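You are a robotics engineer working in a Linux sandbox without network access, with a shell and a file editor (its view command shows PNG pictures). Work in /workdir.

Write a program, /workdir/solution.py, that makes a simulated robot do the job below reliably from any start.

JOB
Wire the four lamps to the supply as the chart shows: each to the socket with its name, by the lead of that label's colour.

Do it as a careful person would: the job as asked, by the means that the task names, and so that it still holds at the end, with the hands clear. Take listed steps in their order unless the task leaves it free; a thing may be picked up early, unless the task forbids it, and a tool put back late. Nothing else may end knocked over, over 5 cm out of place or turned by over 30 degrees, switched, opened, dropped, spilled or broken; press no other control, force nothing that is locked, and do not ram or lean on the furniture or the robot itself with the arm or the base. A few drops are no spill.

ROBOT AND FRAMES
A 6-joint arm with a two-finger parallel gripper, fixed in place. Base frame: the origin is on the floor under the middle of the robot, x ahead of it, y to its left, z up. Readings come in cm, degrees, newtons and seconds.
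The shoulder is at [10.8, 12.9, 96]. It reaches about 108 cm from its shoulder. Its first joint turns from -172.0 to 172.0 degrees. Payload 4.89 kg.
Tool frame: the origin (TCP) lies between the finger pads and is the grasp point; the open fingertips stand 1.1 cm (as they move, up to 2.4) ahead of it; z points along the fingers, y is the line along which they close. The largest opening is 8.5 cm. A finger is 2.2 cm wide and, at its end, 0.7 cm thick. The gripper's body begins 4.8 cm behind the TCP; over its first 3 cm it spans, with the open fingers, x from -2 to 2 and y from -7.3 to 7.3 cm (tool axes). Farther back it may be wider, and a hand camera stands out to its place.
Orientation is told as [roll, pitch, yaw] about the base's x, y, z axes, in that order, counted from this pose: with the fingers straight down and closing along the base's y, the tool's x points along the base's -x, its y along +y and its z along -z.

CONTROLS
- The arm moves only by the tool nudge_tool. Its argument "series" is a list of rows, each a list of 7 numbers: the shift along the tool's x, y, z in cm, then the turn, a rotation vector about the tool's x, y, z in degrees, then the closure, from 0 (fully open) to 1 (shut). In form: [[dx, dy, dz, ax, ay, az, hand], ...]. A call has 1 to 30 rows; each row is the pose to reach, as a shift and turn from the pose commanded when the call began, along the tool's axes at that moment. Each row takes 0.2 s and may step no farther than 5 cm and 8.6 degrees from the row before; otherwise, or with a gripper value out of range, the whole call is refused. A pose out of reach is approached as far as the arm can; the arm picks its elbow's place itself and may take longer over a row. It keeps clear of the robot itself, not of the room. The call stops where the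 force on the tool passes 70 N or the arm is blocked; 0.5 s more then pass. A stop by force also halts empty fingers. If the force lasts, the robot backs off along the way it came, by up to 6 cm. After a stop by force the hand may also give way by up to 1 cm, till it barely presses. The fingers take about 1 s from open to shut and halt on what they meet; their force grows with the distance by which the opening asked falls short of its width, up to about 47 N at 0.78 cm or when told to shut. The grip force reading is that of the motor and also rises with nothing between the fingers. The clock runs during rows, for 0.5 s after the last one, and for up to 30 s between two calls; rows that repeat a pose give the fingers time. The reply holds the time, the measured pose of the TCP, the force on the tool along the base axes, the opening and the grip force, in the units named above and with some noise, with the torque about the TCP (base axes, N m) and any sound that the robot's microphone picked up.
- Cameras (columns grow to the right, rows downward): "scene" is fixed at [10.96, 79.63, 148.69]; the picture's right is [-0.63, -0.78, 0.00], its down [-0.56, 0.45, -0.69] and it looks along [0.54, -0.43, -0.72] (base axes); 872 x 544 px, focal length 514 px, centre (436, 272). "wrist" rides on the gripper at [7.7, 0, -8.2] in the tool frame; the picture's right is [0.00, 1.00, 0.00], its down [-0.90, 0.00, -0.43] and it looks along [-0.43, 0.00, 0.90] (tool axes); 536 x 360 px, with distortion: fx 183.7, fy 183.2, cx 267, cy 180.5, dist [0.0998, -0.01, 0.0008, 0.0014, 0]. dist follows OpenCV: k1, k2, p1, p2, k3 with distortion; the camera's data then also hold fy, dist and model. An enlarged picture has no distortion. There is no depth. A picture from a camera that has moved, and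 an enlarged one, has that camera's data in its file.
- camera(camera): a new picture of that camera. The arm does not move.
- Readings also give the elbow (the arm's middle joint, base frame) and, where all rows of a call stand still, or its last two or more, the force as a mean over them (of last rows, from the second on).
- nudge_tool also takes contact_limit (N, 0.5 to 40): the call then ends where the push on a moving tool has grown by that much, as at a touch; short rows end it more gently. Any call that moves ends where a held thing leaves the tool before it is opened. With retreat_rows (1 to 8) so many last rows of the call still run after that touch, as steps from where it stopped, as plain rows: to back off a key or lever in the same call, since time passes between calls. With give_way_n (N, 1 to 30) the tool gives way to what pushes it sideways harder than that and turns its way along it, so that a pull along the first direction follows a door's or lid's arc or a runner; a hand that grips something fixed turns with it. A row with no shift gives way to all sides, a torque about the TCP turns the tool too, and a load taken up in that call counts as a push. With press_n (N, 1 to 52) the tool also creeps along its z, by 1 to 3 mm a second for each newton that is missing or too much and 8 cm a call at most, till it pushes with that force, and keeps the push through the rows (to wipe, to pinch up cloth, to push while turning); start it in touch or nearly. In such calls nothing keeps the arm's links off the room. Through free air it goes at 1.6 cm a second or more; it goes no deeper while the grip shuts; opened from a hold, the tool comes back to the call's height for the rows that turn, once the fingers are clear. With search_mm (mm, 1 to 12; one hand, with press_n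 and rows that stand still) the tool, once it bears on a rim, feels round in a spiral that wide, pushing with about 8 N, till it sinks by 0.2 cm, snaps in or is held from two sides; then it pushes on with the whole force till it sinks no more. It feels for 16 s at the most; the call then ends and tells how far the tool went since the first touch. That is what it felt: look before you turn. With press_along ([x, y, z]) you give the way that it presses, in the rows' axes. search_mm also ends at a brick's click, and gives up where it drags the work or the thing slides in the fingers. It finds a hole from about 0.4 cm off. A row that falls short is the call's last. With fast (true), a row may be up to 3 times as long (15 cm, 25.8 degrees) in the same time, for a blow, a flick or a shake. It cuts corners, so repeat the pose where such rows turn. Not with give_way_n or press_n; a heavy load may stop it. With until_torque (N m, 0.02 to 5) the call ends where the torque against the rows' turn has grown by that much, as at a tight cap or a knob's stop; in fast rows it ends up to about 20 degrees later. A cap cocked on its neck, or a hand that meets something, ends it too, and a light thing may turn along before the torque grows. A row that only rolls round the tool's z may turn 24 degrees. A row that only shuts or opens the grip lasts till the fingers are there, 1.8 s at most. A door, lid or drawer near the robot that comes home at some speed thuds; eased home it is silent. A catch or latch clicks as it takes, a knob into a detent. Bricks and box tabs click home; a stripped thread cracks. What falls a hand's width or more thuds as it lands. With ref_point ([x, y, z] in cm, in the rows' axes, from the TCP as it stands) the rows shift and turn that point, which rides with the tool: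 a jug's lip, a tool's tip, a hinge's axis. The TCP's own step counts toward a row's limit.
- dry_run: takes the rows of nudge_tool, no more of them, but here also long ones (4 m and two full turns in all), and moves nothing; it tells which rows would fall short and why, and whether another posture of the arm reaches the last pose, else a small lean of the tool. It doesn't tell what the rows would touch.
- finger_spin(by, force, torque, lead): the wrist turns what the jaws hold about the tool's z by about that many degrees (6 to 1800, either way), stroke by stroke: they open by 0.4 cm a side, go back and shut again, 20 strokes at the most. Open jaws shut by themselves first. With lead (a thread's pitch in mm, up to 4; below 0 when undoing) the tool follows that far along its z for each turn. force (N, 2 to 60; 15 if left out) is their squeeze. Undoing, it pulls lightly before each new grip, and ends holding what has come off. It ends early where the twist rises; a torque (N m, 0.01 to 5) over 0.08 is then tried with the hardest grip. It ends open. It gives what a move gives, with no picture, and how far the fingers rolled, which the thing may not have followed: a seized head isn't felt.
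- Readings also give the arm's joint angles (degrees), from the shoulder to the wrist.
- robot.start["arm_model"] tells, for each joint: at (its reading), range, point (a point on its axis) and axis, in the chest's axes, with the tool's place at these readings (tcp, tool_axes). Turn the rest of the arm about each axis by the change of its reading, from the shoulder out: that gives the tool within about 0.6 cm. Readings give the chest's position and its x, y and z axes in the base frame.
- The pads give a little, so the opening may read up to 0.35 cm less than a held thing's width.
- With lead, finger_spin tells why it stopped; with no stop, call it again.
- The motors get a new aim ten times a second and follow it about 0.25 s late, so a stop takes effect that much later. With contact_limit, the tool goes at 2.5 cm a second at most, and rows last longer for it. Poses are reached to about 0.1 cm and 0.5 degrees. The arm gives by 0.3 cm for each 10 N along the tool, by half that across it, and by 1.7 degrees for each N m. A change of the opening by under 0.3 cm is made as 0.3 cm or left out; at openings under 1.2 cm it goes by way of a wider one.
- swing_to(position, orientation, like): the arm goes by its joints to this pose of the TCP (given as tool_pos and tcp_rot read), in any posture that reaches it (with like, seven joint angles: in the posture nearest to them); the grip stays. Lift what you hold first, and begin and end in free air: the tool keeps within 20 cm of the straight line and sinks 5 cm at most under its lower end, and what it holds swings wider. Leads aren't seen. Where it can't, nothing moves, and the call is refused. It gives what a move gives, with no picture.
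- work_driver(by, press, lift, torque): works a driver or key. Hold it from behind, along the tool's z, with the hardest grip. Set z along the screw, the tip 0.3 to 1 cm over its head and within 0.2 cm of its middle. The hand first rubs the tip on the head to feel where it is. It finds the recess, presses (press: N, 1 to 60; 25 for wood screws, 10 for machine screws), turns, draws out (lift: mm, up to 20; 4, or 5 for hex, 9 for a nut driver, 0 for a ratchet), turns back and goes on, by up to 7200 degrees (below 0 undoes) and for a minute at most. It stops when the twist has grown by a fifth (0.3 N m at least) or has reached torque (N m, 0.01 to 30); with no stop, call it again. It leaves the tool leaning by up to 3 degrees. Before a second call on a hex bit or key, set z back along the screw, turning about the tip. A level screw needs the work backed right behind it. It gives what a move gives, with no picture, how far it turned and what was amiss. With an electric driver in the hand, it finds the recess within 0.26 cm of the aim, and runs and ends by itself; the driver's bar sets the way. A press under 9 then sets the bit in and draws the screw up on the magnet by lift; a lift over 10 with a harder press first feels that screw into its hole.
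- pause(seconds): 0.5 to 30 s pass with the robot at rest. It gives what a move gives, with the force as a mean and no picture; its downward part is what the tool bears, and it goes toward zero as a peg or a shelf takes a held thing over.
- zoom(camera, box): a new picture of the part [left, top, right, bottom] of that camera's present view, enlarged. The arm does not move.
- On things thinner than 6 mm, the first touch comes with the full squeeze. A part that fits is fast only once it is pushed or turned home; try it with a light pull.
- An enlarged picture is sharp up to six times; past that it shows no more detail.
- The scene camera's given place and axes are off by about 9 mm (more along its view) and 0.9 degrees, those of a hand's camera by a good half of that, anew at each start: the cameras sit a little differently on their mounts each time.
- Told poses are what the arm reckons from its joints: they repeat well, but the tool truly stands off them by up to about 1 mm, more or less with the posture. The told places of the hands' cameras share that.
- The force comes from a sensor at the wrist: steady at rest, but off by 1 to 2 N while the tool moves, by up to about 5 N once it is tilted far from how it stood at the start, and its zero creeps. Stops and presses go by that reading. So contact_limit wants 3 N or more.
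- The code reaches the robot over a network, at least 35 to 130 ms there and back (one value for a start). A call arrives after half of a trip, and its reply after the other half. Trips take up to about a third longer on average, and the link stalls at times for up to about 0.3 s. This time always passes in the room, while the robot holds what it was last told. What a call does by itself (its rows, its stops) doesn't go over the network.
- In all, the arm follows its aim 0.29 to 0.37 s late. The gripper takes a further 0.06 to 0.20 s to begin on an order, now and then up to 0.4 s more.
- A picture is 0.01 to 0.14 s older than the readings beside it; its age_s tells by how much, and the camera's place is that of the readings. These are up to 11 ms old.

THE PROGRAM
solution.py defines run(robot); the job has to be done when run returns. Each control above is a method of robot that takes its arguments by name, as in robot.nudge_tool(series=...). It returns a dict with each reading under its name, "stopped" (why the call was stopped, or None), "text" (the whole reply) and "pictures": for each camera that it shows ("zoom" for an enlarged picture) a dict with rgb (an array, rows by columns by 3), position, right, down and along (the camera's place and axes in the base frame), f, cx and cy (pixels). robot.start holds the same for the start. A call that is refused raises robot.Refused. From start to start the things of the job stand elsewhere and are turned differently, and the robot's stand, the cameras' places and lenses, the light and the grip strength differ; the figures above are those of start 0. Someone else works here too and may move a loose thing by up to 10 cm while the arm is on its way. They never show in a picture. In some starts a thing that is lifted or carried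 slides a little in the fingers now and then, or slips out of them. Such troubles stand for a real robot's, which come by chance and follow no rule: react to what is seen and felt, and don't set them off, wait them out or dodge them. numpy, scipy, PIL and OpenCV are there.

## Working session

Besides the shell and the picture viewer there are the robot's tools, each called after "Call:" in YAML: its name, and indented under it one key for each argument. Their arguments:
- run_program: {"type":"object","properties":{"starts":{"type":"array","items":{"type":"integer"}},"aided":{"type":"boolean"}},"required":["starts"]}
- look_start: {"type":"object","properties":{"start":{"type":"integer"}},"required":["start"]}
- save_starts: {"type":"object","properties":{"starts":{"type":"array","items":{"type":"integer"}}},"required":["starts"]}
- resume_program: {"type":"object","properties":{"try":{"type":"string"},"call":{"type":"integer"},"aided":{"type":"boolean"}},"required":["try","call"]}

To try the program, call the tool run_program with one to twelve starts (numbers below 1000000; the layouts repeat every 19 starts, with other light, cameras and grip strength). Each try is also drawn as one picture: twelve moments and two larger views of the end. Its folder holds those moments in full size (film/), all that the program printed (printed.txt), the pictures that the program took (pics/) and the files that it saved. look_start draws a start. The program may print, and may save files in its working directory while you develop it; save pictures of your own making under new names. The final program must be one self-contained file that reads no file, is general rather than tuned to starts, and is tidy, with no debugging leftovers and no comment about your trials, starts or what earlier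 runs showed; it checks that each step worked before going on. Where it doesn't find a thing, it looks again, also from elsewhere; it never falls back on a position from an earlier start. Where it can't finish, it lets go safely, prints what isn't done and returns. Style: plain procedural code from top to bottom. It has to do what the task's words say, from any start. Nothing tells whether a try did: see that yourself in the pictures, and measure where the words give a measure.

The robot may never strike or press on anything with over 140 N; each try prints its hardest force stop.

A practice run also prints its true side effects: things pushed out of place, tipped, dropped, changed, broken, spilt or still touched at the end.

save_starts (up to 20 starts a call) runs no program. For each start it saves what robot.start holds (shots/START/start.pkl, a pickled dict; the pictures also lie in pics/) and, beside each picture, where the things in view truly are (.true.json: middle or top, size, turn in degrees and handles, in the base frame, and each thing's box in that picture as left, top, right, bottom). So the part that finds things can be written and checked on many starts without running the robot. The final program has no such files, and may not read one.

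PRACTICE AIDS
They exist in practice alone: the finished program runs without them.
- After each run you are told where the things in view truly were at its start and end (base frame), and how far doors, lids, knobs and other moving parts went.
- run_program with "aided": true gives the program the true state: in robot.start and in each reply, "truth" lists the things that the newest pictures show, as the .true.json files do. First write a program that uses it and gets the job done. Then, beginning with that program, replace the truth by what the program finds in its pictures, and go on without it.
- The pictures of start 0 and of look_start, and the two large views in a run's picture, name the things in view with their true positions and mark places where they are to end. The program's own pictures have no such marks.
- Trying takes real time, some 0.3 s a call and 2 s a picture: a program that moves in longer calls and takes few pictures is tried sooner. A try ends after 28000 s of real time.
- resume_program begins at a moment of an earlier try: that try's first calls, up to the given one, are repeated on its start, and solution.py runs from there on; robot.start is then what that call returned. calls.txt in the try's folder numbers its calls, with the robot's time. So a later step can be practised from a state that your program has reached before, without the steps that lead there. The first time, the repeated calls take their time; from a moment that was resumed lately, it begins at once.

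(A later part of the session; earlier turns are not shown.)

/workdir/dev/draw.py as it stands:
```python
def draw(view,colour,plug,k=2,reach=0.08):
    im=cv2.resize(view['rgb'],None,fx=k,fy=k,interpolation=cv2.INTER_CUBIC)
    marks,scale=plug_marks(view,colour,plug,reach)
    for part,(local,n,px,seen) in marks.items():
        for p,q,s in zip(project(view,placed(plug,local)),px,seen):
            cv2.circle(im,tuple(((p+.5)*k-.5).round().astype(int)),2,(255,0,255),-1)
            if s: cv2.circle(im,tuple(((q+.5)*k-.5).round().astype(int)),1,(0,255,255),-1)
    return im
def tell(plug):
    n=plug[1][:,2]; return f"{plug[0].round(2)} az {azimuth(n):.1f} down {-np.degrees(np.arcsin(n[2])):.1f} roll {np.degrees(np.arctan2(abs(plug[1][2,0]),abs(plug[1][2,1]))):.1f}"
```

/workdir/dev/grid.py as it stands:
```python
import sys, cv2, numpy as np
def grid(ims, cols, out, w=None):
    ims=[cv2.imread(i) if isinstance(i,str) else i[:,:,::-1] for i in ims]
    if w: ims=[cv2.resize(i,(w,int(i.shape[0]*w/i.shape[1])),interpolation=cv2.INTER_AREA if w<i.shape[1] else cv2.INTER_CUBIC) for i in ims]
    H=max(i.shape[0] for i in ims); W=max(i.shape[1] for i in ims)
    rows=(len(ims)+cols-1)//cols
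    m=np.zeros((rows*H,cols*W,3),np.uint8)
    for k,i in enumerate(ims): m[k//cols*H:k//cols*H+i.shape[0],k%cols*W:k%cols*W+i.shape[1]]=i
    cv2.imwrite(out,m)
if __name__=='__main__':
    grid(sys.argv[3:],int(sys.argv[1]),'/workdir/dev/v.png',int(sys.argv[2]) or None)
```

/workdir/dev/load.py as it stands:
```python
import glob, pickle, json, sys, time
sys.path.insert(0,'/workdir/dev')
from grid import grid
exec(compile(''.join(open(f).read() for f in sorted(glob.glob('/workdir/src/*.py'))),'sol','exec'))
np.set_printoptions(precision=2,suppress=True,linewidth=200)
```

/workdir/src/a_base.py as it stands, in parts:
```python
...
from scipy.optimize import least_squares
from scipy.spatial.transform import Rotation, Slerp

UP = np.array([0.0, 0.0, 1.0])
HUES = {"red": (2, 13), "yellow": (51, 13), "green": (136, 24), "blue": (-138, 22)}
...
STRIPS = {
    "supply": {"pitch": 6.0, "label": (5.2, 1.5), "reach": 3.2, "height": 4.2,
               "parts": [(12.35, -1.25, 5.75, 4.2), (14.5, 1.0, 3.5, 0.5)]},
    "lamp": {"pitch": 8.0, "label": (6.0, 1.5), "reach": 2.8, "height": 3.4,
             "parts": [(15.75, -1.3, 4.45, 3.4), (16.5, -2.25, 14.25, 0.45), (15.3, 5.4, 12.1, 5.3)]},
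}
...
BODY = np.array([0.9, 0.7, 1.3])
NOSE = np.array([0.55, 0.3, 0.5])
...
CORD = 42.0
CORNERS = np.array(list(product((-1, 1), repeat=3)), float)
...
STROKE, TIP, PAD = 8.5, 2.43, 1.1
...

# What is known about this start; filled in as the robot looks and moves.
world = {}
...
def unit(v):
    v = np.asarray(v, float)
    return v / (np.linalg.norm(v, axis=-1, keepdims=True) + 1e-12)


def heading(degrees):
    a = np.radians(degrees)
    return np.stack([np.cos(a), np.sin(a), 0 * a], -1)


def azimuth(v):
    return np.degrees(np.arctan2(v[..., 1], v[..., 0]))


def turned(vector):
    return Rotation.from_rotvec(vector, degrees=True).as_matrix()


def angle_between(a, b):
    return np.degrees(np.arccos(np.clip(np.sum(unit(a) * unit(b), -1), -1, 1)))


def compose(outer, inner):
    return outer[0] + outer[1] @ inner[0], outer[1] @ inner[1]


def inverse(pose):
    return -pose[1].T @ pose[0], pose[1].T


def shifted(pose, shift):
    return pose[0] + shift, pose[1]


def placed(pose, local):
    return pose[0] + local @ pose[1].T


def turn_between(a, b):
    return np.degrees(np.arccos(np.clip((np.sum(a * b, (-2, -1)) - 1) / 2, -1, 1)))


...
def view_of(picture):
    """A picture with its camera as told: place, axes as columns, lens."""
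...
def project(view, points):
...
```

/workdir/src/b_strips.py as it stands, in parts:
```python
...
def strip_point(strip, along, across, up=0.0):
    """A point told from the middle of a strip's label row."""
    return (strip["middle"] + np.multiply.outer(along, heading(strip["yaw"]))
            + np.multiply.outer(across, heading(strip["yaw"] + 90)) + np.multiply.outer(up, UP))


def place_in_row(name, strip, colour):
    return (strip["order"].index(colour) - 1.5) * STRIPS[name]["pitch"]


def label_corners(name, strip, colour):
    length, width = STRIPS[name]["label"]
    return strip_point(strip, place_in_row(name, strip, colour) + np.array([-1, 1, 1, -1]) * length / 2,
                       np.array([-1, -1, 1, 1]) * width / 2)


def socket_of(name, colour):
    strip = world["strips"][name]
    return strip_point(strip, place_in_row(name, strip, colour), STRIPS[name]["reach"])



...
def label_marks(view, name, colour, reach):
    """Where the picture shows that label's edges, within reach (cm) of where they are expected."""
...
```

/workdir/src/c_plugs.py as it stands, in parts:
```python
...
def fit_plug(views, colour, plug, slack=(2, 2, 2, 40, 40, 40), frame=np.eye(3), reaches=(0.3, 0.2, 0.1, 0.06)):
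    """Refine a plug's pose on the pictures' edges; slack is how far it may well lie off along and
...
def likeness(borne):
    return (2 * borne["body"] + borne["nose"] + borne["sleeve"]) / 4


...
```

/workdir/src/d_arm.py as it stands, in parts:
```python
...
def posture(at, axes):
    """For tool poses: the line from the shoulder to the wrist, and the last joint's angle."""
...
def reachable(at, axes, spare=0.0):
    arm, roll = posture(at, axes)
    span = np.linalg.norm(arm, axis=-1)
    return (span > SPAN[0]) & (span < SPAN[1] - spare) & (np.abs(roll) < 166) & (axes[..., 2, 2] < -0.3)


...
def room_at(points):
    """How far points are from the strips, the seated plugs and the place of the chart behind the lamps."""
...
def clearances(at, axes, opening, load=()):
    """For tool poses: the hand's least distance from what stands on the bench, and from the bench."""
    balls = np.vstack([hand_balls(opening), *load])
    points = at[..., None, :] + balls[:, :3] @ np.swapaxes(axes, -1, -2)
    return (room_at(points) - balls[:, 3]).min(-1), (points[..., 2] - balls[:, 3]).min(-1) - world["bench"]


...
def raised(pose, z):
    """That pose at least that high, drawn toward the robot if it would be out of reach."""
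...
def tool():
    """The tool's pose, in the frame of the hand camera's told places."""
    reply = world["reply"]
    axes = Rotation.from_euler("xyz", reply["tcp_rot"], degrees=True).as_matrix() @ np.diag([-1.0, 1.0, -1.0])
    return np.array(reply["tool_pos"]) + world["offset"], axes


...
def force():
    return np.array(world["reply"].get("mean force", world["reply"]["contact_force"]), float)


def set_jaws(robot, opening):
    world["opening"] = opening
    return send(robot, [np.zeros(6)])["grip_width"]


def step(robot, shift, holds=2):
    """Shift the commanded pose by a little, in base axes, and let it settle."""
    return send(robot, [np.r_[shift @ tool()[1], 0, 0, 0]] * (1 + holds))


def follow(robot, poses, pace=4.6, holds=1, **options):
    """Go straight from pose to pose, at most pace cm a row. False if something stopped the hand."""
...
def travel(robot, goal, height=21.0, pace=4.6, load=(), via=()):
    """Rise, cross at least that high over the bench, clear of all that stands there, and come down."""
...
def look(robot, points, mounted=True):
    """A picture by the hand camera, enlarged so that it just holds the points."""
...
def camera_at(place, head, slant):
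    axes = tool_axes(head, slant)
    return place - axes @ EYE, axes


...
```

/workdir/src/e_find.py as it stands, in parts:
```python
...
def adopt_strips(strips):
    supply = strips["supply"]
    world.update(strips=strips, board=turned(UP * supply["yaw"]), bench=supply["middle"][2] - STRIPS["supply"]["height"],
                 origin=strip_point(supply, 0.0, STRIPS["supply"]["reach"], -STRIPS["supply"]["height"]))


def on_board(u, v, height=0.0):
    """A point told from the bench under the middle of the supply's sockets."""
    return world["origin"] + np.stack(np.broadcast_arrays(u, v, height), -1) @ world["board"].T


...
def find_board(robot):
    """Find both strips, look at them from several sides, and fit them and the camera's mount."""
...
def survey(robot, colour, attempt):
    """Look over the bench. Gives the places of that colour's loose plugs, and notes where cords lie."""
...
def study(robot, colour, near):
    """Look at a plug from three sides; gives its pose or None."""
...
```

```bash
cd /workdir && cat > src/f_plan.py <<'EOF'


# ---------------------------------------------------------------- choosing grasps and places

def seated_pose(name, colour, way=1):
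    along = way * heading(world["strips"][name]["yaw"])
    return socket_of(name, colour) + BODY[2] * UP, np.column_stack([along, np.cross(-UP, along), -UP])


def way_in(name, colour, held):
    """Which way round a plug, held so in the tool, can go into its socket; None if neither."""
    ways = []
    for way in (1, -1):
        at, axes = compose(seated_pose(name, colour, way), inverse(held))
        if reachable(at + np.outer([0, 6], UP), np.array([axes] * 2)).all():
            room, height = clearances(at + 0.45 * UP, axes, 2 * BODY[0])
            if room > 0.2 and height > 1:
                ways.append((abs(posture(at, axes)[1]), way))
    return min(ways)[1] if ways else None


def hand_on(middle, nose, top, half_height, slant):
    """Tool poses that take plugs from their top side, the fingers slanted toward the nose and the pads
    ending short of the body's front."""
    sin, cos = np.sin(np.radians(slant))[..., None], np.cos(np.radians(slant))[..., None]
    x, z = nose * cos + top * sin, nose * sin - top * cos
    tip = middle + nose * (BODY[2] - 0.3 - PAD * cos) + top * (PAD * np.abs(sin) - half_height - 0.3)
    return tip - TIP * z, np.stack([x, np.cross(z, x), z], -1)


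def grasps(plug, slants, flips):
    """The grasps of a plug that the arm reaches and that have room, the best first."""
    side, sign, yaw, roll, slant, flip, play = np.array(list(product(
        (0, 1), (1, -1), (0, -12, 12), (0, -15, 15, -30, 30), slants, flips, (1.6, 0.7)))).T
    side = side.astype(int)
    own_top = sign[:, None] * np.eye(3)[1 - side]
    settled = plug[1] @ turned(yaw[:, None] * own_top) @ turned(np.outer(roll, UP))
    top = np.einsum("nij,nj->ni", settled, own_top)
    at, axes = hand_on(plug[0], settled[..., 2], top, BODY[1 - side, None], slant)
    axes[..., :2] *= flip[:, None, None]
    low = np.clip(placed(plug, np.vstack([CORNERS * BODY, UP * 2.3 + CORNERS * NOSE * [1, 1, 0]]))[:, 2].min()
                  - world["bench"], -0.15, 0.05)
    cost = (np.abs(yaw) / 10 + np.abs(roll) / 14 + np.abs(slant - slants[0]) / 12 + 0.5 * side
            + 1.2 * (flip < 0) + 1.0 * (play < 1))
    found = []
    for width, spare in product(2 * BODY[:2], (1.6, 0.7)):
        pick = np.flatnonzero((2 * BODY[side] == width) & (play == spare) & reachable(at + 3.5 * UP, axes))
        if spare < 1:
            pick = pick[np.abs(yaw[pick]) + np.abs(roll[pick]) < 16]
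        lift = np.maximum(low + 0.13 - clearances(at[pick], axes[pick], width + spare)[1], 0)
        lift /= np.maximum(top[pick, 2], 0.05)
        there = at[pick] + lift[:, None] * top[pick]
        room = np.min([clearances(there + rise * UP, axes[pick], width + spare)[0] for rise in (0, 1.5, 3.5)], 0)
        for i, place, up, free in zip(pick, there, lift, room):
            if up < 0.8 and free > 0.08:
                pose = place, axes[i]
                found.append({"cost": cost[i] + 4 * max(up - 0.45, 0) + 3 * max(0.6 - free, 0), "tool": pose,
                              "held": compose(inverse(pose), (plug[0], settled[i])), "top": own_top[i],
                              "width": width, "opening": width + spare})
    return sorted(found, key=lambda grasp: grasp["cost"])


def choose_grasp(name, colour, plug, failed):
    """The best grasp unlike those that failed: one fit to plug in with, else one to move the plug with."""
    def fresh(grasp):
        return all(np.linalg.norm(grasp["tool"][0] - at) > 1.5 or turn_between(grasp["tool"][1], axes) > 10
                   for at, axes in failed)

    for grasp in grasps(plug, (60, 65, 54, 48), (1,))[:60]:
        if grasp["cost"] < 4 and fresh(grasp) and way_in(name, colour, grasp["held"]):
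            return {**grasp, "fit": True}
    return next(({**grasp, "fit": False} for grasp in grasps(plug, (10, -10, -25, 30, 50), (1, -1)) if fresh(grasp)),
                None)


def resting_place(grasp, anchor, tried):
    """The tool pose that lays a held plug on free bench, where it can be taken with slanted fingers.
    anchor is the socket that holds the lead's other end, or None."""
    plug = compose(tool(), grasp["held"])
    u, v, turn = np.array(list(product(np.arange(-39, 40, 2.0), np.arange(-11, 2, 2.0), range(-120, 121, 15)))).T
    own = np.column_stack([np.cross(grasp["top"], UP), grasp["top"], UP])
    half_height = abs(grasp["top"] @ BODY)
    middle, nose = on_board(u, v, half_height), heading(world["strips"]["supply"]["yaw"] - 90 + turn)
    source = plug[0] - 15 * plug[1][:, 2] if anchor is None else anchor
    pull = (middle - source) * [1, 1, 0]
    cost = angle_between(nose, pull) / 25 + np.linalg.norm(middle - plug[0], axis=1) / 12 + np.maximum(-9 - v, 0) / 4
    if anchor is not None:
        distance = np.linalg.norm(pull, axis=1)
        cost += np.maximum(25 - distance, 0) / 4 + 99 * (distance > 0.7 * CORD)
    for place in tried:
        cost += 2 * (np.linalg.norm(middle - place, axis=1) < 4)
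    if len(world["lying"]):
        cost += np.maximum(4 - cKDTree(world["lying"]).query(middle)[0], 0)
    axes = np.stack([np.cross(UP, nose), np.broadcast_to(UP, nose.shape), nose], -1) @ own.T @ grasp["held"][1].T
    at = middle - axes @ grasp["held"][0]
    good = np.flatnonzero(reachable(at + 3 * UP, axes) & (room_at(middle) > 3.5) & (cost < 50))
    again = [hand_on(middle - 1.5 * nose + 0.45 * UP, nose @ turned(UP * off), UP, half_height, np.full(len(u), 60))
             for off in (-10, 10)]
    for place, frame in again:
        good = good[reachable(place[good] + 3.5 * UP, frame[good], 1.0)]
    for place, frame in again + [(at, axes)]:
        good = good[clearances(place[good], frame[good], 3.4)[0] > 1.0]
    if not len(good):
        return None
    best = good[np.argmin(cost[good])]
    return at[best] + UP * max(0.1 - clearances(at[best], axes[best], 2.0)[1], 0), axes[best]
EOF
cat > src/g_work.py <<'EOF'


# ---------------------------------------------------------------- handling a plug

def around(plug, size=2.9):
    return plug[0] + size * np.vstack([np.eye(3), -np.eye(3)])


def holding(grasp):
    return abs(world["reply"]["grip_width"] - grasp["width"] + 0.05) < 0.22


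def let_go(robot, opening):
    """Open the jaws and draw the hand out backward."""
    set_jaws(robot, opening)
    here = tool()
    follow(robot, [raised(shifted(here, 6 * unit(UP - here[1][:, 2])), 0)], 2.0)


def take(robot, colour, plug, grasp):
    """Close the jaws on the plug, following it if it gives way. False if they don't get it."""
    goal, world["opening"] = grasp["tool"], grasp["opening"]
    if not travel(robot, shifted(goal, 3.5 * UP), 17):
        return False
    for height in (3.5, 0):
        tip = 2 if abs(plug[1][2, 2]) < 0.1 else 8
        now, borne = fit_plug([look(robot, around(plug, 3.4))], colour, plug, (0.6, 0.6, 0.04 * tip, tip / 2, tip / 2, 12),
                              reaches=(0.6, 0.4, 0.2, 0.1, 0.06))
        if likeness(borne) < 0.5:
            if height:
                return False
            break
        moved = compose(now, compose(inverse(plug), goal))
        moved = shifted(moved, UP * max(clearances(*goal, 2)[1].clip(max=0.13) - clearances(*moved, 2)[1], 0))
        if not height and np.linalg.norm(moved[0] - goal[0]) < 0.15:
            break
        if clearances(*moved, grasp["opening"])[0] < 0 or not reachable(*moved, -0.8):
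            return False
        goal, plug = moved, now
        if not follow(robot, [shifted(goal, 0.6 * height * UP), goal], 0.5, contact_limit=8):
            if tool()[0][2] > goal[0][2] + 0.6:
                return False
    set_jaws(robot, 0)
    return holding(grasp)


def pose_in_hand(view, colour, held, trust):
    """Where the picture shows the plug in the tool's frame, or None; trust is how far off held may be."""
    at, axes = view["tool"]
    plug = compose(view["tool"], held)
    slack = (0.15 * trust, 0.15, 0.15 * trust, 0.7, 2 * trust, 0.7)
    fits = [fit_plug([view], colour, plug, slack, axes)]
    if likeness(fits[0][1]) < 0.7:
        for pitch, slide in product((0, -15, 15), (-0.5, 0.5)):
            start = plug[0] + slide * plug[1][:, 2], turned(pitch * axes[:, 1]) @ plug[1]
            fits.append(fit_plug([view], colour, start, (0.5, 0.15, 0.5, 0.7, 12, 0.7), axes))
    plug, borne = max(fits, key=lambda fit: likeness(fit[1]))
    return compose(inverse(view["tool"]), plug) if likeness(borne) > 0.45 else None


def load_of(grasp):
    return [np.r_[placed(grasp["held"], UP * along), 1.0] for along in (0, 1.4)]


def put_down(robot, grasp, anchor, tried):
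    """Lay the held plug where it is better to take. Gives the place."""
    goal = resting_place(grasp, anchor, tried)
    if goal is not None:
        travel(robot, shifted(goal, 1.5 * UP), 6, 2.5, load_of(grasp))
        follow(robot, [goal], 0.4, contact_limit=5)
    else:
        follow(robot, [grasp["tool"]], 0.5, contact_limit=5)
    place = compose(tool(), grasp["held"])[0]
    let_go(robot, grasp["width"] + 1.6)
    return place


def socket_shift(view, name, colour):
    """How far the label in this picture shows its socket to lie from where it is reckoned."""
    strip, shift = world["strips"][name], np.zeros(3)
    for reach in (0.25, 0.12, 0.06):
        local, normals, pixels = label_marks({**view, "at": view["at"] - shift}, name, colour, reach)
        if len(local) < 12:
            return np.zeros(3)

        def misses(x):
            points = strip_point({**strip, "yaw": strip["yaw"] + x[3]}, *(local - pivot).T) + centre + x[:3]
            return np.r_[np.sum((project(view, points) - pixels) * normals, -1) / 2, x / [0.15, 0.15, 0.15, 0.5]]

        pivot = np.array([place_in_row(name, strip, colour), STRIPS[name]["reach"], 0])
        centre = socket_of(name, colour) - strip["middle"]
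        shift = least_squares(misses, np.r_[shift, 0], loss="cauchy", f_scale=2 * reach / 0.12).x[:3]
    return shift


def line_up(robot, plug, held):
    """Bring the held plug to that pose as closely as the arm can."""
    goal = compose(plug, inverse(held))
    for _ in range(3):
        follow(robot, [goal], 1.0, holds=2)
        now = compose(tool(), held)
        if np.linalg.norm((placed(now, 2.3 * UP) - placed(plug, 2.3 * UP))[:2]) < 0.03:
            break


def press(robot, seat, held):
    """Push the plug down, giving way sideways, till it snaps, bears on the rim or takes the full force.
    Ends with the push eased off. Gives whether it snapped, and how far it stands over its seat."""
    step(robot, np.zeros(3), 1)
    rest, aim, world["heard"] = force(), tool()[0], ""
    shift = -UP * max(compose(tool(), held)[0][2] - seat[0][2] - 0.75, 0.25)
    for _ in range(16):
        step(robot, shift)
        aim, felt = aim + shift, force() - rest
        proud = compose(tool(), held)[0][2] - seat[0][2]
        if "snap" in world["heard"] or felt[2] > (8 if proud > 0.75 else 20 if proud > 0.65 else 50) or proud < -0.4:
            break
        shift = np.r_[np.clip(0.012 * felt[:2], -0.08, 0.08), -0.3 if felt[2] < 15 else -0.45]
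    snapped = "snap" in world["heard"]
    step(robot, tool()[0] - aim - 0.03 * UP, 1)
    return snapped, proud


def plug_in_socket(robot, name, colour, grasp):
    """Carry the held plug over its socket and push it home. False if it is still in the hand, or lost."""
    way = way_in(name, colour, grasp["held"])
    seat = seated_pose(name, colour, way)
    over, via = compose(shifted(seat, 3.5 * UP), inverse(grasp["held"])), []
    if name == "supply":
        via = [shifted(over, -6 * world["board"][:, 1])]
    travel(robot, over, 11 if name == "supply" else 14, 2.5, load_of(grasp), via)
    for attempt, (along, across) in enumerate(SEARCH):
        if not holding(grasp):
            return False
        if attempt % 3 == 0:
            line_up(robot, shifted(seat, 1.6 * UP), grasp["held"])
            view = look(robot, np.vstack([placed(compose(tool(), grasp["held"]), CORNERS * [1.2, 0.8, 2.6]),
                                          label_corners(name, world["strips"][name], colour) + 0.3 * CORNERS[::2]]))
            grasp["held"] = pose_in_hand(view, colour, grasp["held"], 0.5) or grasp["held"]
            if way_in(name, colour, grasp["held"]) != way:
                break
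            seat = shifted(seated_pose(name, colour, way), socket_shift(view, name, colour))
        line_up(robot, shifted(seat, world["board"] @ [along, across, 1.35]), grasp["held"])
        snapped, proud = press(robot, seat, grasp["held"])
        if not snapped and proud < 0.65:
            set_jaws(robot, grasp["width"] + 0.5)
            step(robot, 0.4 * UP, 0)
            set_jaws(robot, 0)
            grasp["held"] = compose(inverse(tool()), shifted(seat, proud * UP))
            snapped, proud = press(robot, seat, grasp["held"])
        if snapped or proud < 0.2:
            let_go(robot, grasp["width"] + 1.4)
            return True
        step(robot, (1.5 - proud) * UP, 0)
    follow(robot, [shifted(tool(), 5 * UP)], 1.5)
    return False


def is_home(view, name, colour):
    seat = seated_pose(name, colour)
    plug, borne = fit_plug([view], colour, seat, (0.1, 0.1, 0.4, 1, 1, 1), reaches=(0.4, 0.2, 0.1, 0.06))
    return borne["body"] > 0.4 and plug[0][2] < seat[0][2] + 0.3


# ---------------------------------------------------------------- the job

def connect(robot, name, colour):
    """Get a loose plug of that colour into that socket, in several attempts."""
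    other = next(key for key in STRIPS if key != name)
    anchor = socket_of(other, colour) if (other, colour) in world["seated"] else None
    near, failed, tried, misses = None, [], [], 0
    for _ in range(12):
        places = [near] if near is not None else sorted(
            survey(robot, colour, misses), key=lambda place: np.linalg.norm(place - socket_of(name, colour)))
        near = grasp = None
        for place in places[:3]:
            plug = study(robot, colour, place)
            grasp = plug and choose_grasp(name, colour, plug, failed)
            if grasp:
                break
        if not grasp:
            misses += 1
            continue
        if not take(robot, colour, plug, grasp):
            failed.append(grasp["tool"])
            let_go(robot, grasp["opening"])
            near = plug[0]
            continue
        follow(robot, [raised(shifted(tool(), 2.5 * UP), 0)], 1.5)
        if grasp["fit"]:
            held = pose_in_hand(look(robot, around(compose(tool(), grasp["held"]))), colour, grasp["held"], 1.0)
            grasp["held"] = held or grasp["held"]
            if held and way_in(name, colour, held) and plug_in_socket(robot, name, colour, grasp):
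                world["seated"].add((name, colour))
                return True
        if holding(grasp):
            near = put_down(robot, grasp, anchor, tried)
            tried.append(near)
        else:
            let_go(robot, grasp["opening"])
    return False


def lead_order():
    """A lead whose lamp socket lies behind another's supply socket goes before that one: the hand
    reaches over the supply."""
    def blocks(colour):
        u = {name: {c: socket_of(name, c) @ world["board"][:, 0] for c in HUES} for name in STRIPS}
        return -min(abs(u["supply"][colour] - u["lamp"][c]) for c in HUES if c != colour)

    return sorted(HUES, key=lambda colour: round(blocks(colour)))


def run(robot):
    world.update(reply=robot.start, offset=np.zeros(3), mount=np.zeros(6), opening=STROKE, heard="", seated=set(),
                 lens=view_of(robot.start["pictures"]["wrist"]),
                 shoulder=np.add(robot.start["chest position"], robot.start["arm_model"]["point"][0]))
    if not find_board(robot):
        print("Not done: the supply and the lamps were not found.")
        return
    for colour, name in product(lead_order(), STRIPS):
        connect(robot, name, colour)
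    travel(robot, camera_at(on_board(0, -10, 35), world["strips"]["supply"]["yaw"] - 90, 0))
    for colour, name in product(HUES, STRIPS):
        if (name, colour) not in world["seated"]:
            print(f"Not done: the {colour} lead is not in its {name} socket.")
EOF
python3 - <<'EOF'
s=open('/workdir/src/a_base.py').read()
s=s.replace("from scipy.spatial.transform","from scipy.spatial import cKDTree\nfrom scipy.spatial.transform")
s=s.replace('''# What is known about''','''# Offsets along and across the strip at which the plug is offered to its socket, one after the other.
SEARCH = [(0, 0), (0, 0.1), (0, -0.1), (0, 0), (0, 0.2), (0, -0.2), (0, 0), (0.08, 0.05), (-0.08, -0.05)]

# What is known about''')
open('/workdir/src/a_base.py','w').write(s)
EOF
cat > dev/t.py <<'EOF'
exec(open('/workdir/dev/load.py').read()); exec(open('dev/draw.py').read())
L=pickle.load(open('dev/layouts.pkl','rb'))
def true_plug(t):
    w=heading(t['yaw']); n=heading(t['yaw']-90); return np.array(t['centre']),np.column_stack([w,np.cross(n,w),n])
world.update(seated=set(),shoulder=np.array([6,0,96.]),offset=np.zeros(3),lying=[])
for s0 in range(19):
    for s in (s0,s0+19):
        if s in L: break
    else: continue
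    adopt_strips(L[s])
    th=json.load(open(glob.glob(f'shots/{s}/pics/*scene.true.json')[0]))['things']
    out=[]
    for t in th:
        if 'plug' in t['name']:
            plug=true_plug(t); c=t['name'].split()[0]; t0=time.time()
            g=choose_grasp('supply',c,plug,[]); uv=(plug[0]-world['origin'])@world['board']
            txt=f"{c[0]}({uv[0]:.0f},{uv[1]:.0f})"+('NONE' if g is None else ('F' if g['fit'] else 'm')+f"{g['cost']:.1f}")
            if g and not g['fit']:
                world['reply']={'tool_pos':g['tool'][0],'tcp_rot':Rotation.from_matrix(g['tool'][1]@np.diag([-1,1,-1.])).as_euler('xyz',degrees=True)}
                r=resting_place(g,None,[])
                if r is None: txt+='>X'
                else:
                    p=compose(r,g['held']); uv=(p[0]-world['origin'])@world['board']; txt+=f">({uv[0]:.0f},{uv[1]:.0f},{(azimuth(p[1][:,2]@world['board'])+270)%360-180:.0f})"
            out.append(txt)
    print(s,((world['shoulder']-world['origin'])@world['board'])[:2].round(),' '.join(out),f'{time.time()-t0:.1f}s',lead_order() if s==0 else '')
EOF
python3 dev/t.py
```

```text
0 [-16. -58.] b(-40,4)m0.0>(-35,-7,0) b(-35,2)F2.2 r(-28,13)m0.0>(-31,-7,0) r(-23,13)m0.0>(-25,-7,0) g(18,4)m0.0>(27,-7,15) g(23,4)m0.0>(23,-9,0) y(37,5)m0.0>(37,-5,30) y(42,6)m0.0>(21,-9,-30) 0.5s ['red', 'green', 'yellow', 'blue']
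1 [  0. -61.] b(-38,-0)F1.0 b(-33,-1)F0.5 r(-27,4)m0.0>(-25,-7,0) r(-22,4)m0.0>(-23,-7,0) g(22,3)F1.8 g(26,6)F2.2 y(34,-6)F0.0 y(39,-7)F0.5 0.0s 
21 [ -7. -54.] b(-49,7)m0.0>(-39,-3,30) b(-45,9)m0.0>(-37,-1,30) r(-28,7)m0.0>(-27,-5,-0) r(-23,7)m0.0>(-23,-5,-0) g(11,-8)m0.0>(31,-3,75) g(15,-6)m0.5>(31,-5,60) y(35,7)m0.0>(33,-5,15) y(39,10)m0.0>(37,-5,15) 0.5s 
3 [-11. -62.] b(-33,7)m0.0>(-29,-7,15) b(-29,8)m0.0>(-31,-7,0) r(-26,-4)F0.0 r(-21,-3)F0.0 g(23,-2)F0.5 g(27,-0)F1.0 y(36,7)m0.0>(19,-9,-45) y(40,5)m0.0>(19,-9,-45) 0.5s 
23 [  4. -58.] b(-37,2)m0.0>(-31,-9,15) b(-32,3)m0.0>(-29,-7,15) r(-24,-11)F0.0 r(-19,-10)F0.0 g(15,-10)m0.0>(31,-7,60) g(20,-9)F1.2 y(28,-0)m0.0>(29,-7,-0) y(32,-1)F1.9 0.0s 
5 [ -5. -68.] b(-38,3)F1.2 b(-34,-0)F0.5 r(-28,3)m0.0>(-21,-9,15) r(-23,2)m0.0>(-25,-9,-15) g(18,2)m0.0>(25,-7,30) g(22,2)m0.0>(33,-9,30) y(32,-1)F0.0 y(36,1)F1.0 0.0s 
6 [  7. -68.] b(-32,-0)m0.0>(-37,-7,-45) b(-28,-0)m0.0>(-37,-7,-45) r(-19,11)m2.1>(-27,-9,-30) r(-15,11)NONE g(26,-4)F1.0 g(30,-5)F1.0 y(39,-5)F2.2 y(44,-6)F2.2 0.0s 
7 [-10. -54.] b(-36,-2)F0.0 b(-32,1)F0.0 r(-27,9)m0.0>(-31,-7,0) r(-22,10)m0.0>(-25,-7,0) g(21,-11)F1.5 g(25,-8)F0.0 y(35,3)m0.0>(29,-7,-15) y(39,3)m0.0>(27,-7,-30) 0.6s 
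8 [  6. -66.] b(-26,-7)F1.0 b(-21,-6)F1.0 r(-20,6)m0.0>(-23,-9,-15) r(-16,4)m0.5>(-25,-7,-30) g(13,-11)F3.1 g(18,-11)F1.8 y(29,-8)F0.0 y(34,-7)F0.0 0.0s 
9 [ -6. -62.] b(-31,-7)F0.0 b(-26,-6)F0.0 r(-19,-10)F1.6 r(-14,-11)F1.6 g(21,9)m0.0>(29,-5,30) g(25,11)m0.0>(33,-5,30) y(27,-7)F0.0 y(31,-4)F0.0 0.0s 
10 [ -4. -62.] b(-43,10)m0.0>(-39,-7,-15) b(-39,8)F2.2 r(-24,2)F1.0 r(-20,5)F2.2 g(21,8)m0.0>(21,-7,-15) g(25,6)m0.0>(17,-5,-30) y(36,7)m0.0>(27,-9,-15) y(41,7)m0.0>(23,-7,-30) 0.4s 
11 [-14. -57.] b(-37,4)F0.7 b(-32,5)F3.3 r(-26,7)m0.0>(-31,-5,-30) r(-21,5)m0.0>(-27,-7,-30) g(21,-4)F0.0 g(25,-6)F0.0 y(35,12)m0.0>(33,-7,15) y(39,15)m1.2>(39,-5,30) 0.5s 
31 [ -3. -69.] b(-42,-1)m0.0>(-21,-9,45) b(-37,-2)m0.0>(-39,-5,-45) r(-14,-10)F3.3 r(-9,-10)m0.0>(-31,-9,-60) g(19,-8)F1.5 g(24,-8)F0.0 y(31,-8)F2.2 y(36,-10)F2.2 0.0s 
14 [ -2. -67.] b(-28,-8)F0.5 b(-23,-7)F0.0 r(-30,6)m0.0>(-39,-9,-30) r(-25,5)m0.0>(-27,-9,-15) g(22,10)m0.0>(25,-9,15) g(27,10)m0.0>(17,-9,-30) y(18,-1)F2.2 y(23,-0)F1.0 0.0s 
34 [-16. -62.] b(-34,8)m0.0>(-29,-5,0) b(-29,7)m0.0>(-25,-5,0) r(-27,-2)F0.5 r(-22,-3)F0.5 g(18,-12)F1.5 g(23,-10)F0.0 y(36,8)m0.0>(37,-3,45) y(40,9)m1.7>(39,-5,45) 0.5s 
16 [ -9. -64.] b(-37,-5)F0.5 b(-32,-4)F0.0 r(-23,-10)F0.0 r(-19,-8)F0.0 g(20,8)m0.0>(27,-9,15) g(25,8)m0.0>(27,-9,15) y(34,-0)F0.5 y(38,2)F1.7 0.0s 
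17 [ -9. -52.] b(-48,10)m0.0>(-37,1,45) b(-44,12)m0.0>(-39,1,30) r(-38,9)m0.0>(-33,1,30) r(-33,10)m0.0>(-35,-7,0) g(11,-9)m0.0>(31,-9,60) g(16,-8)m0.0>(29,-9,45) y(31,-6)F0.0 y(35,-4)F0.0 0.0s 
18 [ -0. -69.] b(-39,3)m0.0>(-39,1,-60) b(-35,2)m0.0>(-39,1,-60) r(-22,8)m0.0>(-33,-9,-30) r(-18,9)NONE g(10,-11)F1.7 g(15,-10)F2.2 y(27,-9)F0.5 y(31,-10)F0.5 0.0s 
```

```bash
cd /workdir && df -h . | tail -1 && cat > dev/hooks.py <<'EOF'


# ================= development only =================
import pickle as _pk, time as _tm
np.set_printoptions(precision=2, suppress=True, linewidth=200)
_D = {'calls': 0, 'n': 0, 'depth': 0, 'truth': None}
class _Proxy:
    def __init__(s, r): s._r = r; s.start = r.start; s.Refused = r.Refused
    def __getattr__(s, k):
        f = getattr(s._r, k)
        def g(**kw):
            r = f(**kw); _D['calls'] += 1
            if r.get('truth') is not None: _D['truth'] = r['truth']
            if r.get('stopped') or r.get('heard'): _say('  !', k, r.get('stopped'), r.get('heard'), 'F', r.get('contact_force'), 'w', r.get('grip_width'))
            return r
        return g
def _say(*a): print(f"[{_D['calls']:4d} {world.get('reply', {}).get('t', 0):6.1f}]", *a)
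def _uv(p): return ((p - world['origin']) @ world['board']).round(2)
def _plug(p):
    n = p[1][:, 2] @ world['board']
    return f"{_uv(p[0])} head {(azimuth(n) + 270) % 360 - 180:.0f} down {-np.degrees(np.arcsin(n[2])):.0f} roll {np.degrees(np.arctan2(abs(p[1][2, 0]), abs(p[1][2, 1]))):.0f}"
def _held(h):
    n = h[1][:, 2]; a = np.degrees(np.arctan2(n[2], n[0]))
    gap = BODY[2] - max((np.array([s * PAD, 0, TIP]) - h[0]) @ n for s in (1, -1))
    return f"{h[0].round(3)} a {a:.1f} yaw {np.degrees(np.arcsin(n[1])):.1f} gap {gap:.2f}"
def _strip(a):
    if isinstance(a, dict) and 'rgb' in a: return {k: v for k, v in a.items() if k not in ('rgb', 'maps')}
    if isinstance(a, (list, tuple)): return type(a)(_strip(b) for b in a)
    return None if isinstance(a, _Proxy) else a
def _state(): return {k: (_strip(v) if k != 'reply' else {a: b for a, b in v.items() if a != 'pictures'}) for k, v in world.items()}
def _wrap(name, after=None, save=False, before=None):
    f = globals()[name]
    def g(*a):
        if before: _say(name, before(*a))
        blob = _pk.dumps((_strip(a), _state())) if save else None
        t = _tm.process_time(); r = f(*a); t = _tm.process_time() - t
        if save:
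            with open(f"d{_D['calls']:04d}_{name}.pkl", 'wb') as o: o.write(blob)
        if after: _say(name, '->', after(r, *a), f'({t:.1f}s)' if t > 1 else '')
        return r
    globals()[name] = g
_enlarged = enlarged
def enlarged(robot, camera, box):
    v = _enlarged(robot, camera, box); v['id'] = _D['calls']; return v
def _truth(colour, p):
    T = [t for t in (_D['truth'] or []) if t['name'] == colour + ' plug']
    if not T: return ''
    t = min(T, key=lambda t: np.linalg.norm(t['centre'] - p[0]))
    return f" | err {(p[0] - t['centre']) @ world['board']} tilt {t.get('tilt')}"
_fit = fit_plug
def fit_plug(views, colour, plug, *a, **k):
    r = _fit(views, colour, plug, *a, **k)
    _D['fit'] = r[1]
    if len(views) == 1:
        _say('    fit', views[0].get('id'), 'moved', (r[0][0] - plug[0]) @ world['board'], f"{turn_between(r[0][1], plug[1]):.1f}deg", np.array(list(r[1].values())), _truth(colour, r[0]))
        with open(f"d{_D['calls']:04d}_fit.pkl", 'wb') as o: _pk.dump((_strip((views, colour, plug, a, k, r)), _state()), o)
    return r
_step = step
def step(robot, shift, holds=2):
    r = _step(robot, shift, holds)
    _say('      step', shift @ world['board'], 'at', _uv(tool()[0]), 'F', force() @ world['board'], r['grip_width']); return r
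_wrap('calibrate', lambda r, *a: f"{r:.2f} {world['mount']} {[(s['middle'], round(s['yaw'], 2)) for s in world['strips'].values()]}", True)
_wrap('survey', lambda r, *a: [_uv(p)[:2].round(1).tolist() for p in r])
_wrap('plug_in', lambda r, v, c, n: r and _plug(r) + _truth(c, r), True)
_wrap('choose_grasp', lambda r, *a: r and f"fit {r['fit']} cost {r['cost']:.1f} w {r['width']} open {r['opening']:.1f} held {_held(r['held'])}", True)
_wrap('take', lambda r, *a: f"{r} width {world['reply']['grip_width']}")
_wrap('pose_in_hand', lambda r, *a: r and _held(r), True)
_wrap('resting_place', lambda r, g, *a: r and _plug(compose(r, g['held'])), True)
_wrap('socket_shift', lambda r, *a: r @ world['board'], True)
_wrap('line_up', lambda r, _, p, h: f"err {(placed(compose(tool(), h), 2.3 * UP) - placed(p, 2.3 * UP)) @ world['board']} {turn_between(compose(tool(), h)[1], p[1]):.1f}")
_wrap('press', lambda r, *a: f"{r[0]} {r[1]:.2f}")
_wrap('connect', lambda r, _, n, c: f"======= {n} {c} {r}", True, lambda _, n, c: f"======= {n} {c}")
_run = run
def run(robot):
    _run(_Proxy(robot))
EOF
cat > dev/build.py <<'EOF'
import glob, sys
s=''.join(open(f).read() for f in sorted(glob.glob('/workdir/src/*.py')))
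if 'final' not in sys.argv:
    s+=open('/workdir/dev/hooks.py').read()
    for f in sys.argv[1:]: s+=open(f).read()
compile(s,'s','exec'); open('/workdir/solution.py','w').write(s); print(len(s.splitlines()),'lines')
EOF
cat > dev/one.py <<'EOF'

def lead_order(): return ['red', 'green']
EOF
python3 dev/build.py dev/one.py; python3 -m pyflakes solution.py 2>/dev/null | head
```

```text
/dev/vda        252G  1.7G   80G   3% /
1206 lines
```

Call:
run_program:
  starts: [1]
  aided: true

```text
start 1: the program ran to its end; ended at 459 s after 324 calls; force stops 0; side effects: none; picture: runs/012_start1/film.png
truly, at the start (base frame, cm): blue test lead middle [34.6, 74.3, 74.3]; blue plug middle [22.5, 69.8, 74.7], turned -59.0 degrees; blue plug middle [25.0, 65.7, 74.7], turned -59.0 degrees; red test lead middle [44.5, 72.0, 74.3]; red plug middle [33.4, 65.5, 74.7], turned -49.0 degrees; red plug middle [36.5, 61.9, 74.7], turned -49.0 degrees; green test lead middle [75.4, 40.3, 74.3]; green plug middle [66.7, 30.3, 74.7], turned -15.0 degrees; green plug middle [71.4, 29.1, 74.7], turned -15.0 degrees; yellow test lead middle [80.3, 20.6, 74.3]; yellow plug middle [69.0, 14.4, 74.7], turned -51.0 degrees; yellow plug middle [72.1, 10.7, 74.7], turned -51.0 degrees
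truly, at the end (base frame, cm): blue test lead middle [34.6, 74.3, 74.3]; blue plug middle [22.5, 69.8, 74.7], turned -59.0 degrees; blue plug middle [25.0, 65.7, 74.7], turned -59.0 degrees; red test lead middle [58.2, 44.9, 81.6]; red plug middle [62.2, 49.5, 78.7], turned -44.0 degrees; red plug middle [44.3, 49.8, 79.6], turned -45.0 degrees; green test lead middle [62.7, 47.5, 85.2]; green plug middle [56.9, 37.2, 79.5], turned -45.0 degrees; green plug middle [56.6, 55.2, 78.7], turned -45.0 degrees; yellow test lead middle [80.3, 20.6, 74.3]; yellow plug middle [69.0, 14.4, 74.7], turned -51.0 degrees; yellow plug middle [72.1, 10.7, 74.7], turned -51.0 degrees
4 -0.07 -0.01] 0.6deg [1. 1. 1.]  | err [0.09 0.09 0.03] tilt 90
[ 302  425.0]     fit 302 moved [-0.01 -0.02 -0.02] 0.3deg [1. 1. 1.]  | err [0.08 0.07 0.  ] tilt 90
[ 303  426.9] take -> True width 1.81 
[ 305  428.2]     fit 305 moved [ 0.01 -0.02 -0.02] 0.8deg [0.46 1.   1.  ]  | err [ 0.14  0.09 -0.01] tilt 90
[ 305  428.2] pose_in_hand -> [-0.35  0.01  2.42] a 47.5 yaw 0.4 gap 0.31 
[ 309  437.7] line_up -> err [-0.04 -0.04  0.04] 0.4 
[ 310  437.7]     fit 310 moved [ 0.01 -0.02 -0.02] 0.9deg [0.42 0.7  1.  ]  | err [0.1  0.19 0.1 ] tilt 3
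[ 310  437.7]     fit 310 moved [0.07 0.07 0.12] 3.9deg [0.08 0.6  0.2 ]  | err [0.17 0.28 0.74] tilt 3
[ 310  437.7]     fit 310 moved [0.03 0.08 0.06] 3.4deg [0.28 0.7  0.3 ]  | err [ 0.12  0.29 -0.32] tilt 3
[ 310  437.7]     fit 310 moved [-0.01  0.96 -0.35] 14.4deg [0.11 0.67 0.78]  | err [0.09 1.17 0.27] tilt 3
[ 310  437.7]     fit 310 moved [ 0.   -0.24  0.33] 2.0deg [0.27 0.88 0.8 ]  | err [ 0.09 -0.03 -0.05] tilt 3
[ 310  437.7]     fit 310 moved [ 0.01  0.86 -0.04] 9.9deg [0.15 0.4  0.33]  | err [0.11 1.07 0.58] tilt 3
[ 310  437.7]     fit 310 moved [ 0.03  0.18 -0.14] 3.2deg [0.22 0.8  0.  ]  | err [ 0.12  0.4  -0.52] tilt 3
[ 310  437.7] pose_in_hand -> [-0.33  0.01  2.42] a 46.9 yaw -0.1 gap 0.32 (1.2s)
[ 310  437.7] socket_shift -> [0.07 0.08 0.01] 
[ 313  443.0] line_up -> err [0.06 0.   0.06] 0.5 
[ 314  444.1]       step [0. 0. 0.] at [-3.86 10.7   7.65] F [-3.03 -0.56  1.28] 1.81
[ 315  445.4]       step [ 0.    0.   -0.66] at [-3.97 10.75  7.14] F [-2.71  0.56  4.28] 1.81
[ 316  446.7]       step [ 0.    0.01 -0.3 ] at [-3.93 10.74  6.99] F [-3.02 -1.59  7.08] 1.81
[ 317  448.0]       step [ 0.   -0.01 -0.3 ] at [-3.95 10.72  6.81] F [-3.1  -2.12  9.81] 1.81
[ 318  449.4]       step [-0.   -0.02 -0.3 ] at [-3.97 10.7   6.75] F [-3.69 -1.27 14.27] 1.81
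[ 319  450.7]       step [-0.01 -0.01 -0.3 ] at [-3.95 10.68  6.57] F [-3.45 -2.85 17.9 ] 1.81
[ 320  450.7]   ! nudge_tool None snap F [-3.2, 2.8, 17.5] w 1.81
[ 320  452.0]       step [-0.01 -0.03 -0.45] at [-3.93 10.68  6.19] F [-4.12 -0.15 17.78] 1.81
[ 321  453.1]       step [-0.05  0.03  0.82] at [-3.94 10.72  6.22] F [-0.85  0.85  4.5 ] 1.81
[ 321  453.1] press -> True -0.01 
[ 323  456.1] connect -> ======= lamp green True (5.6s)
Not done: the yellow lead is not in its supply socket.
Not done: the yellow lead is not in its lamp socket.
Not done: the blue lead is not in its supply socket.
Not done: the blue lead is not in its lamp socket.
```

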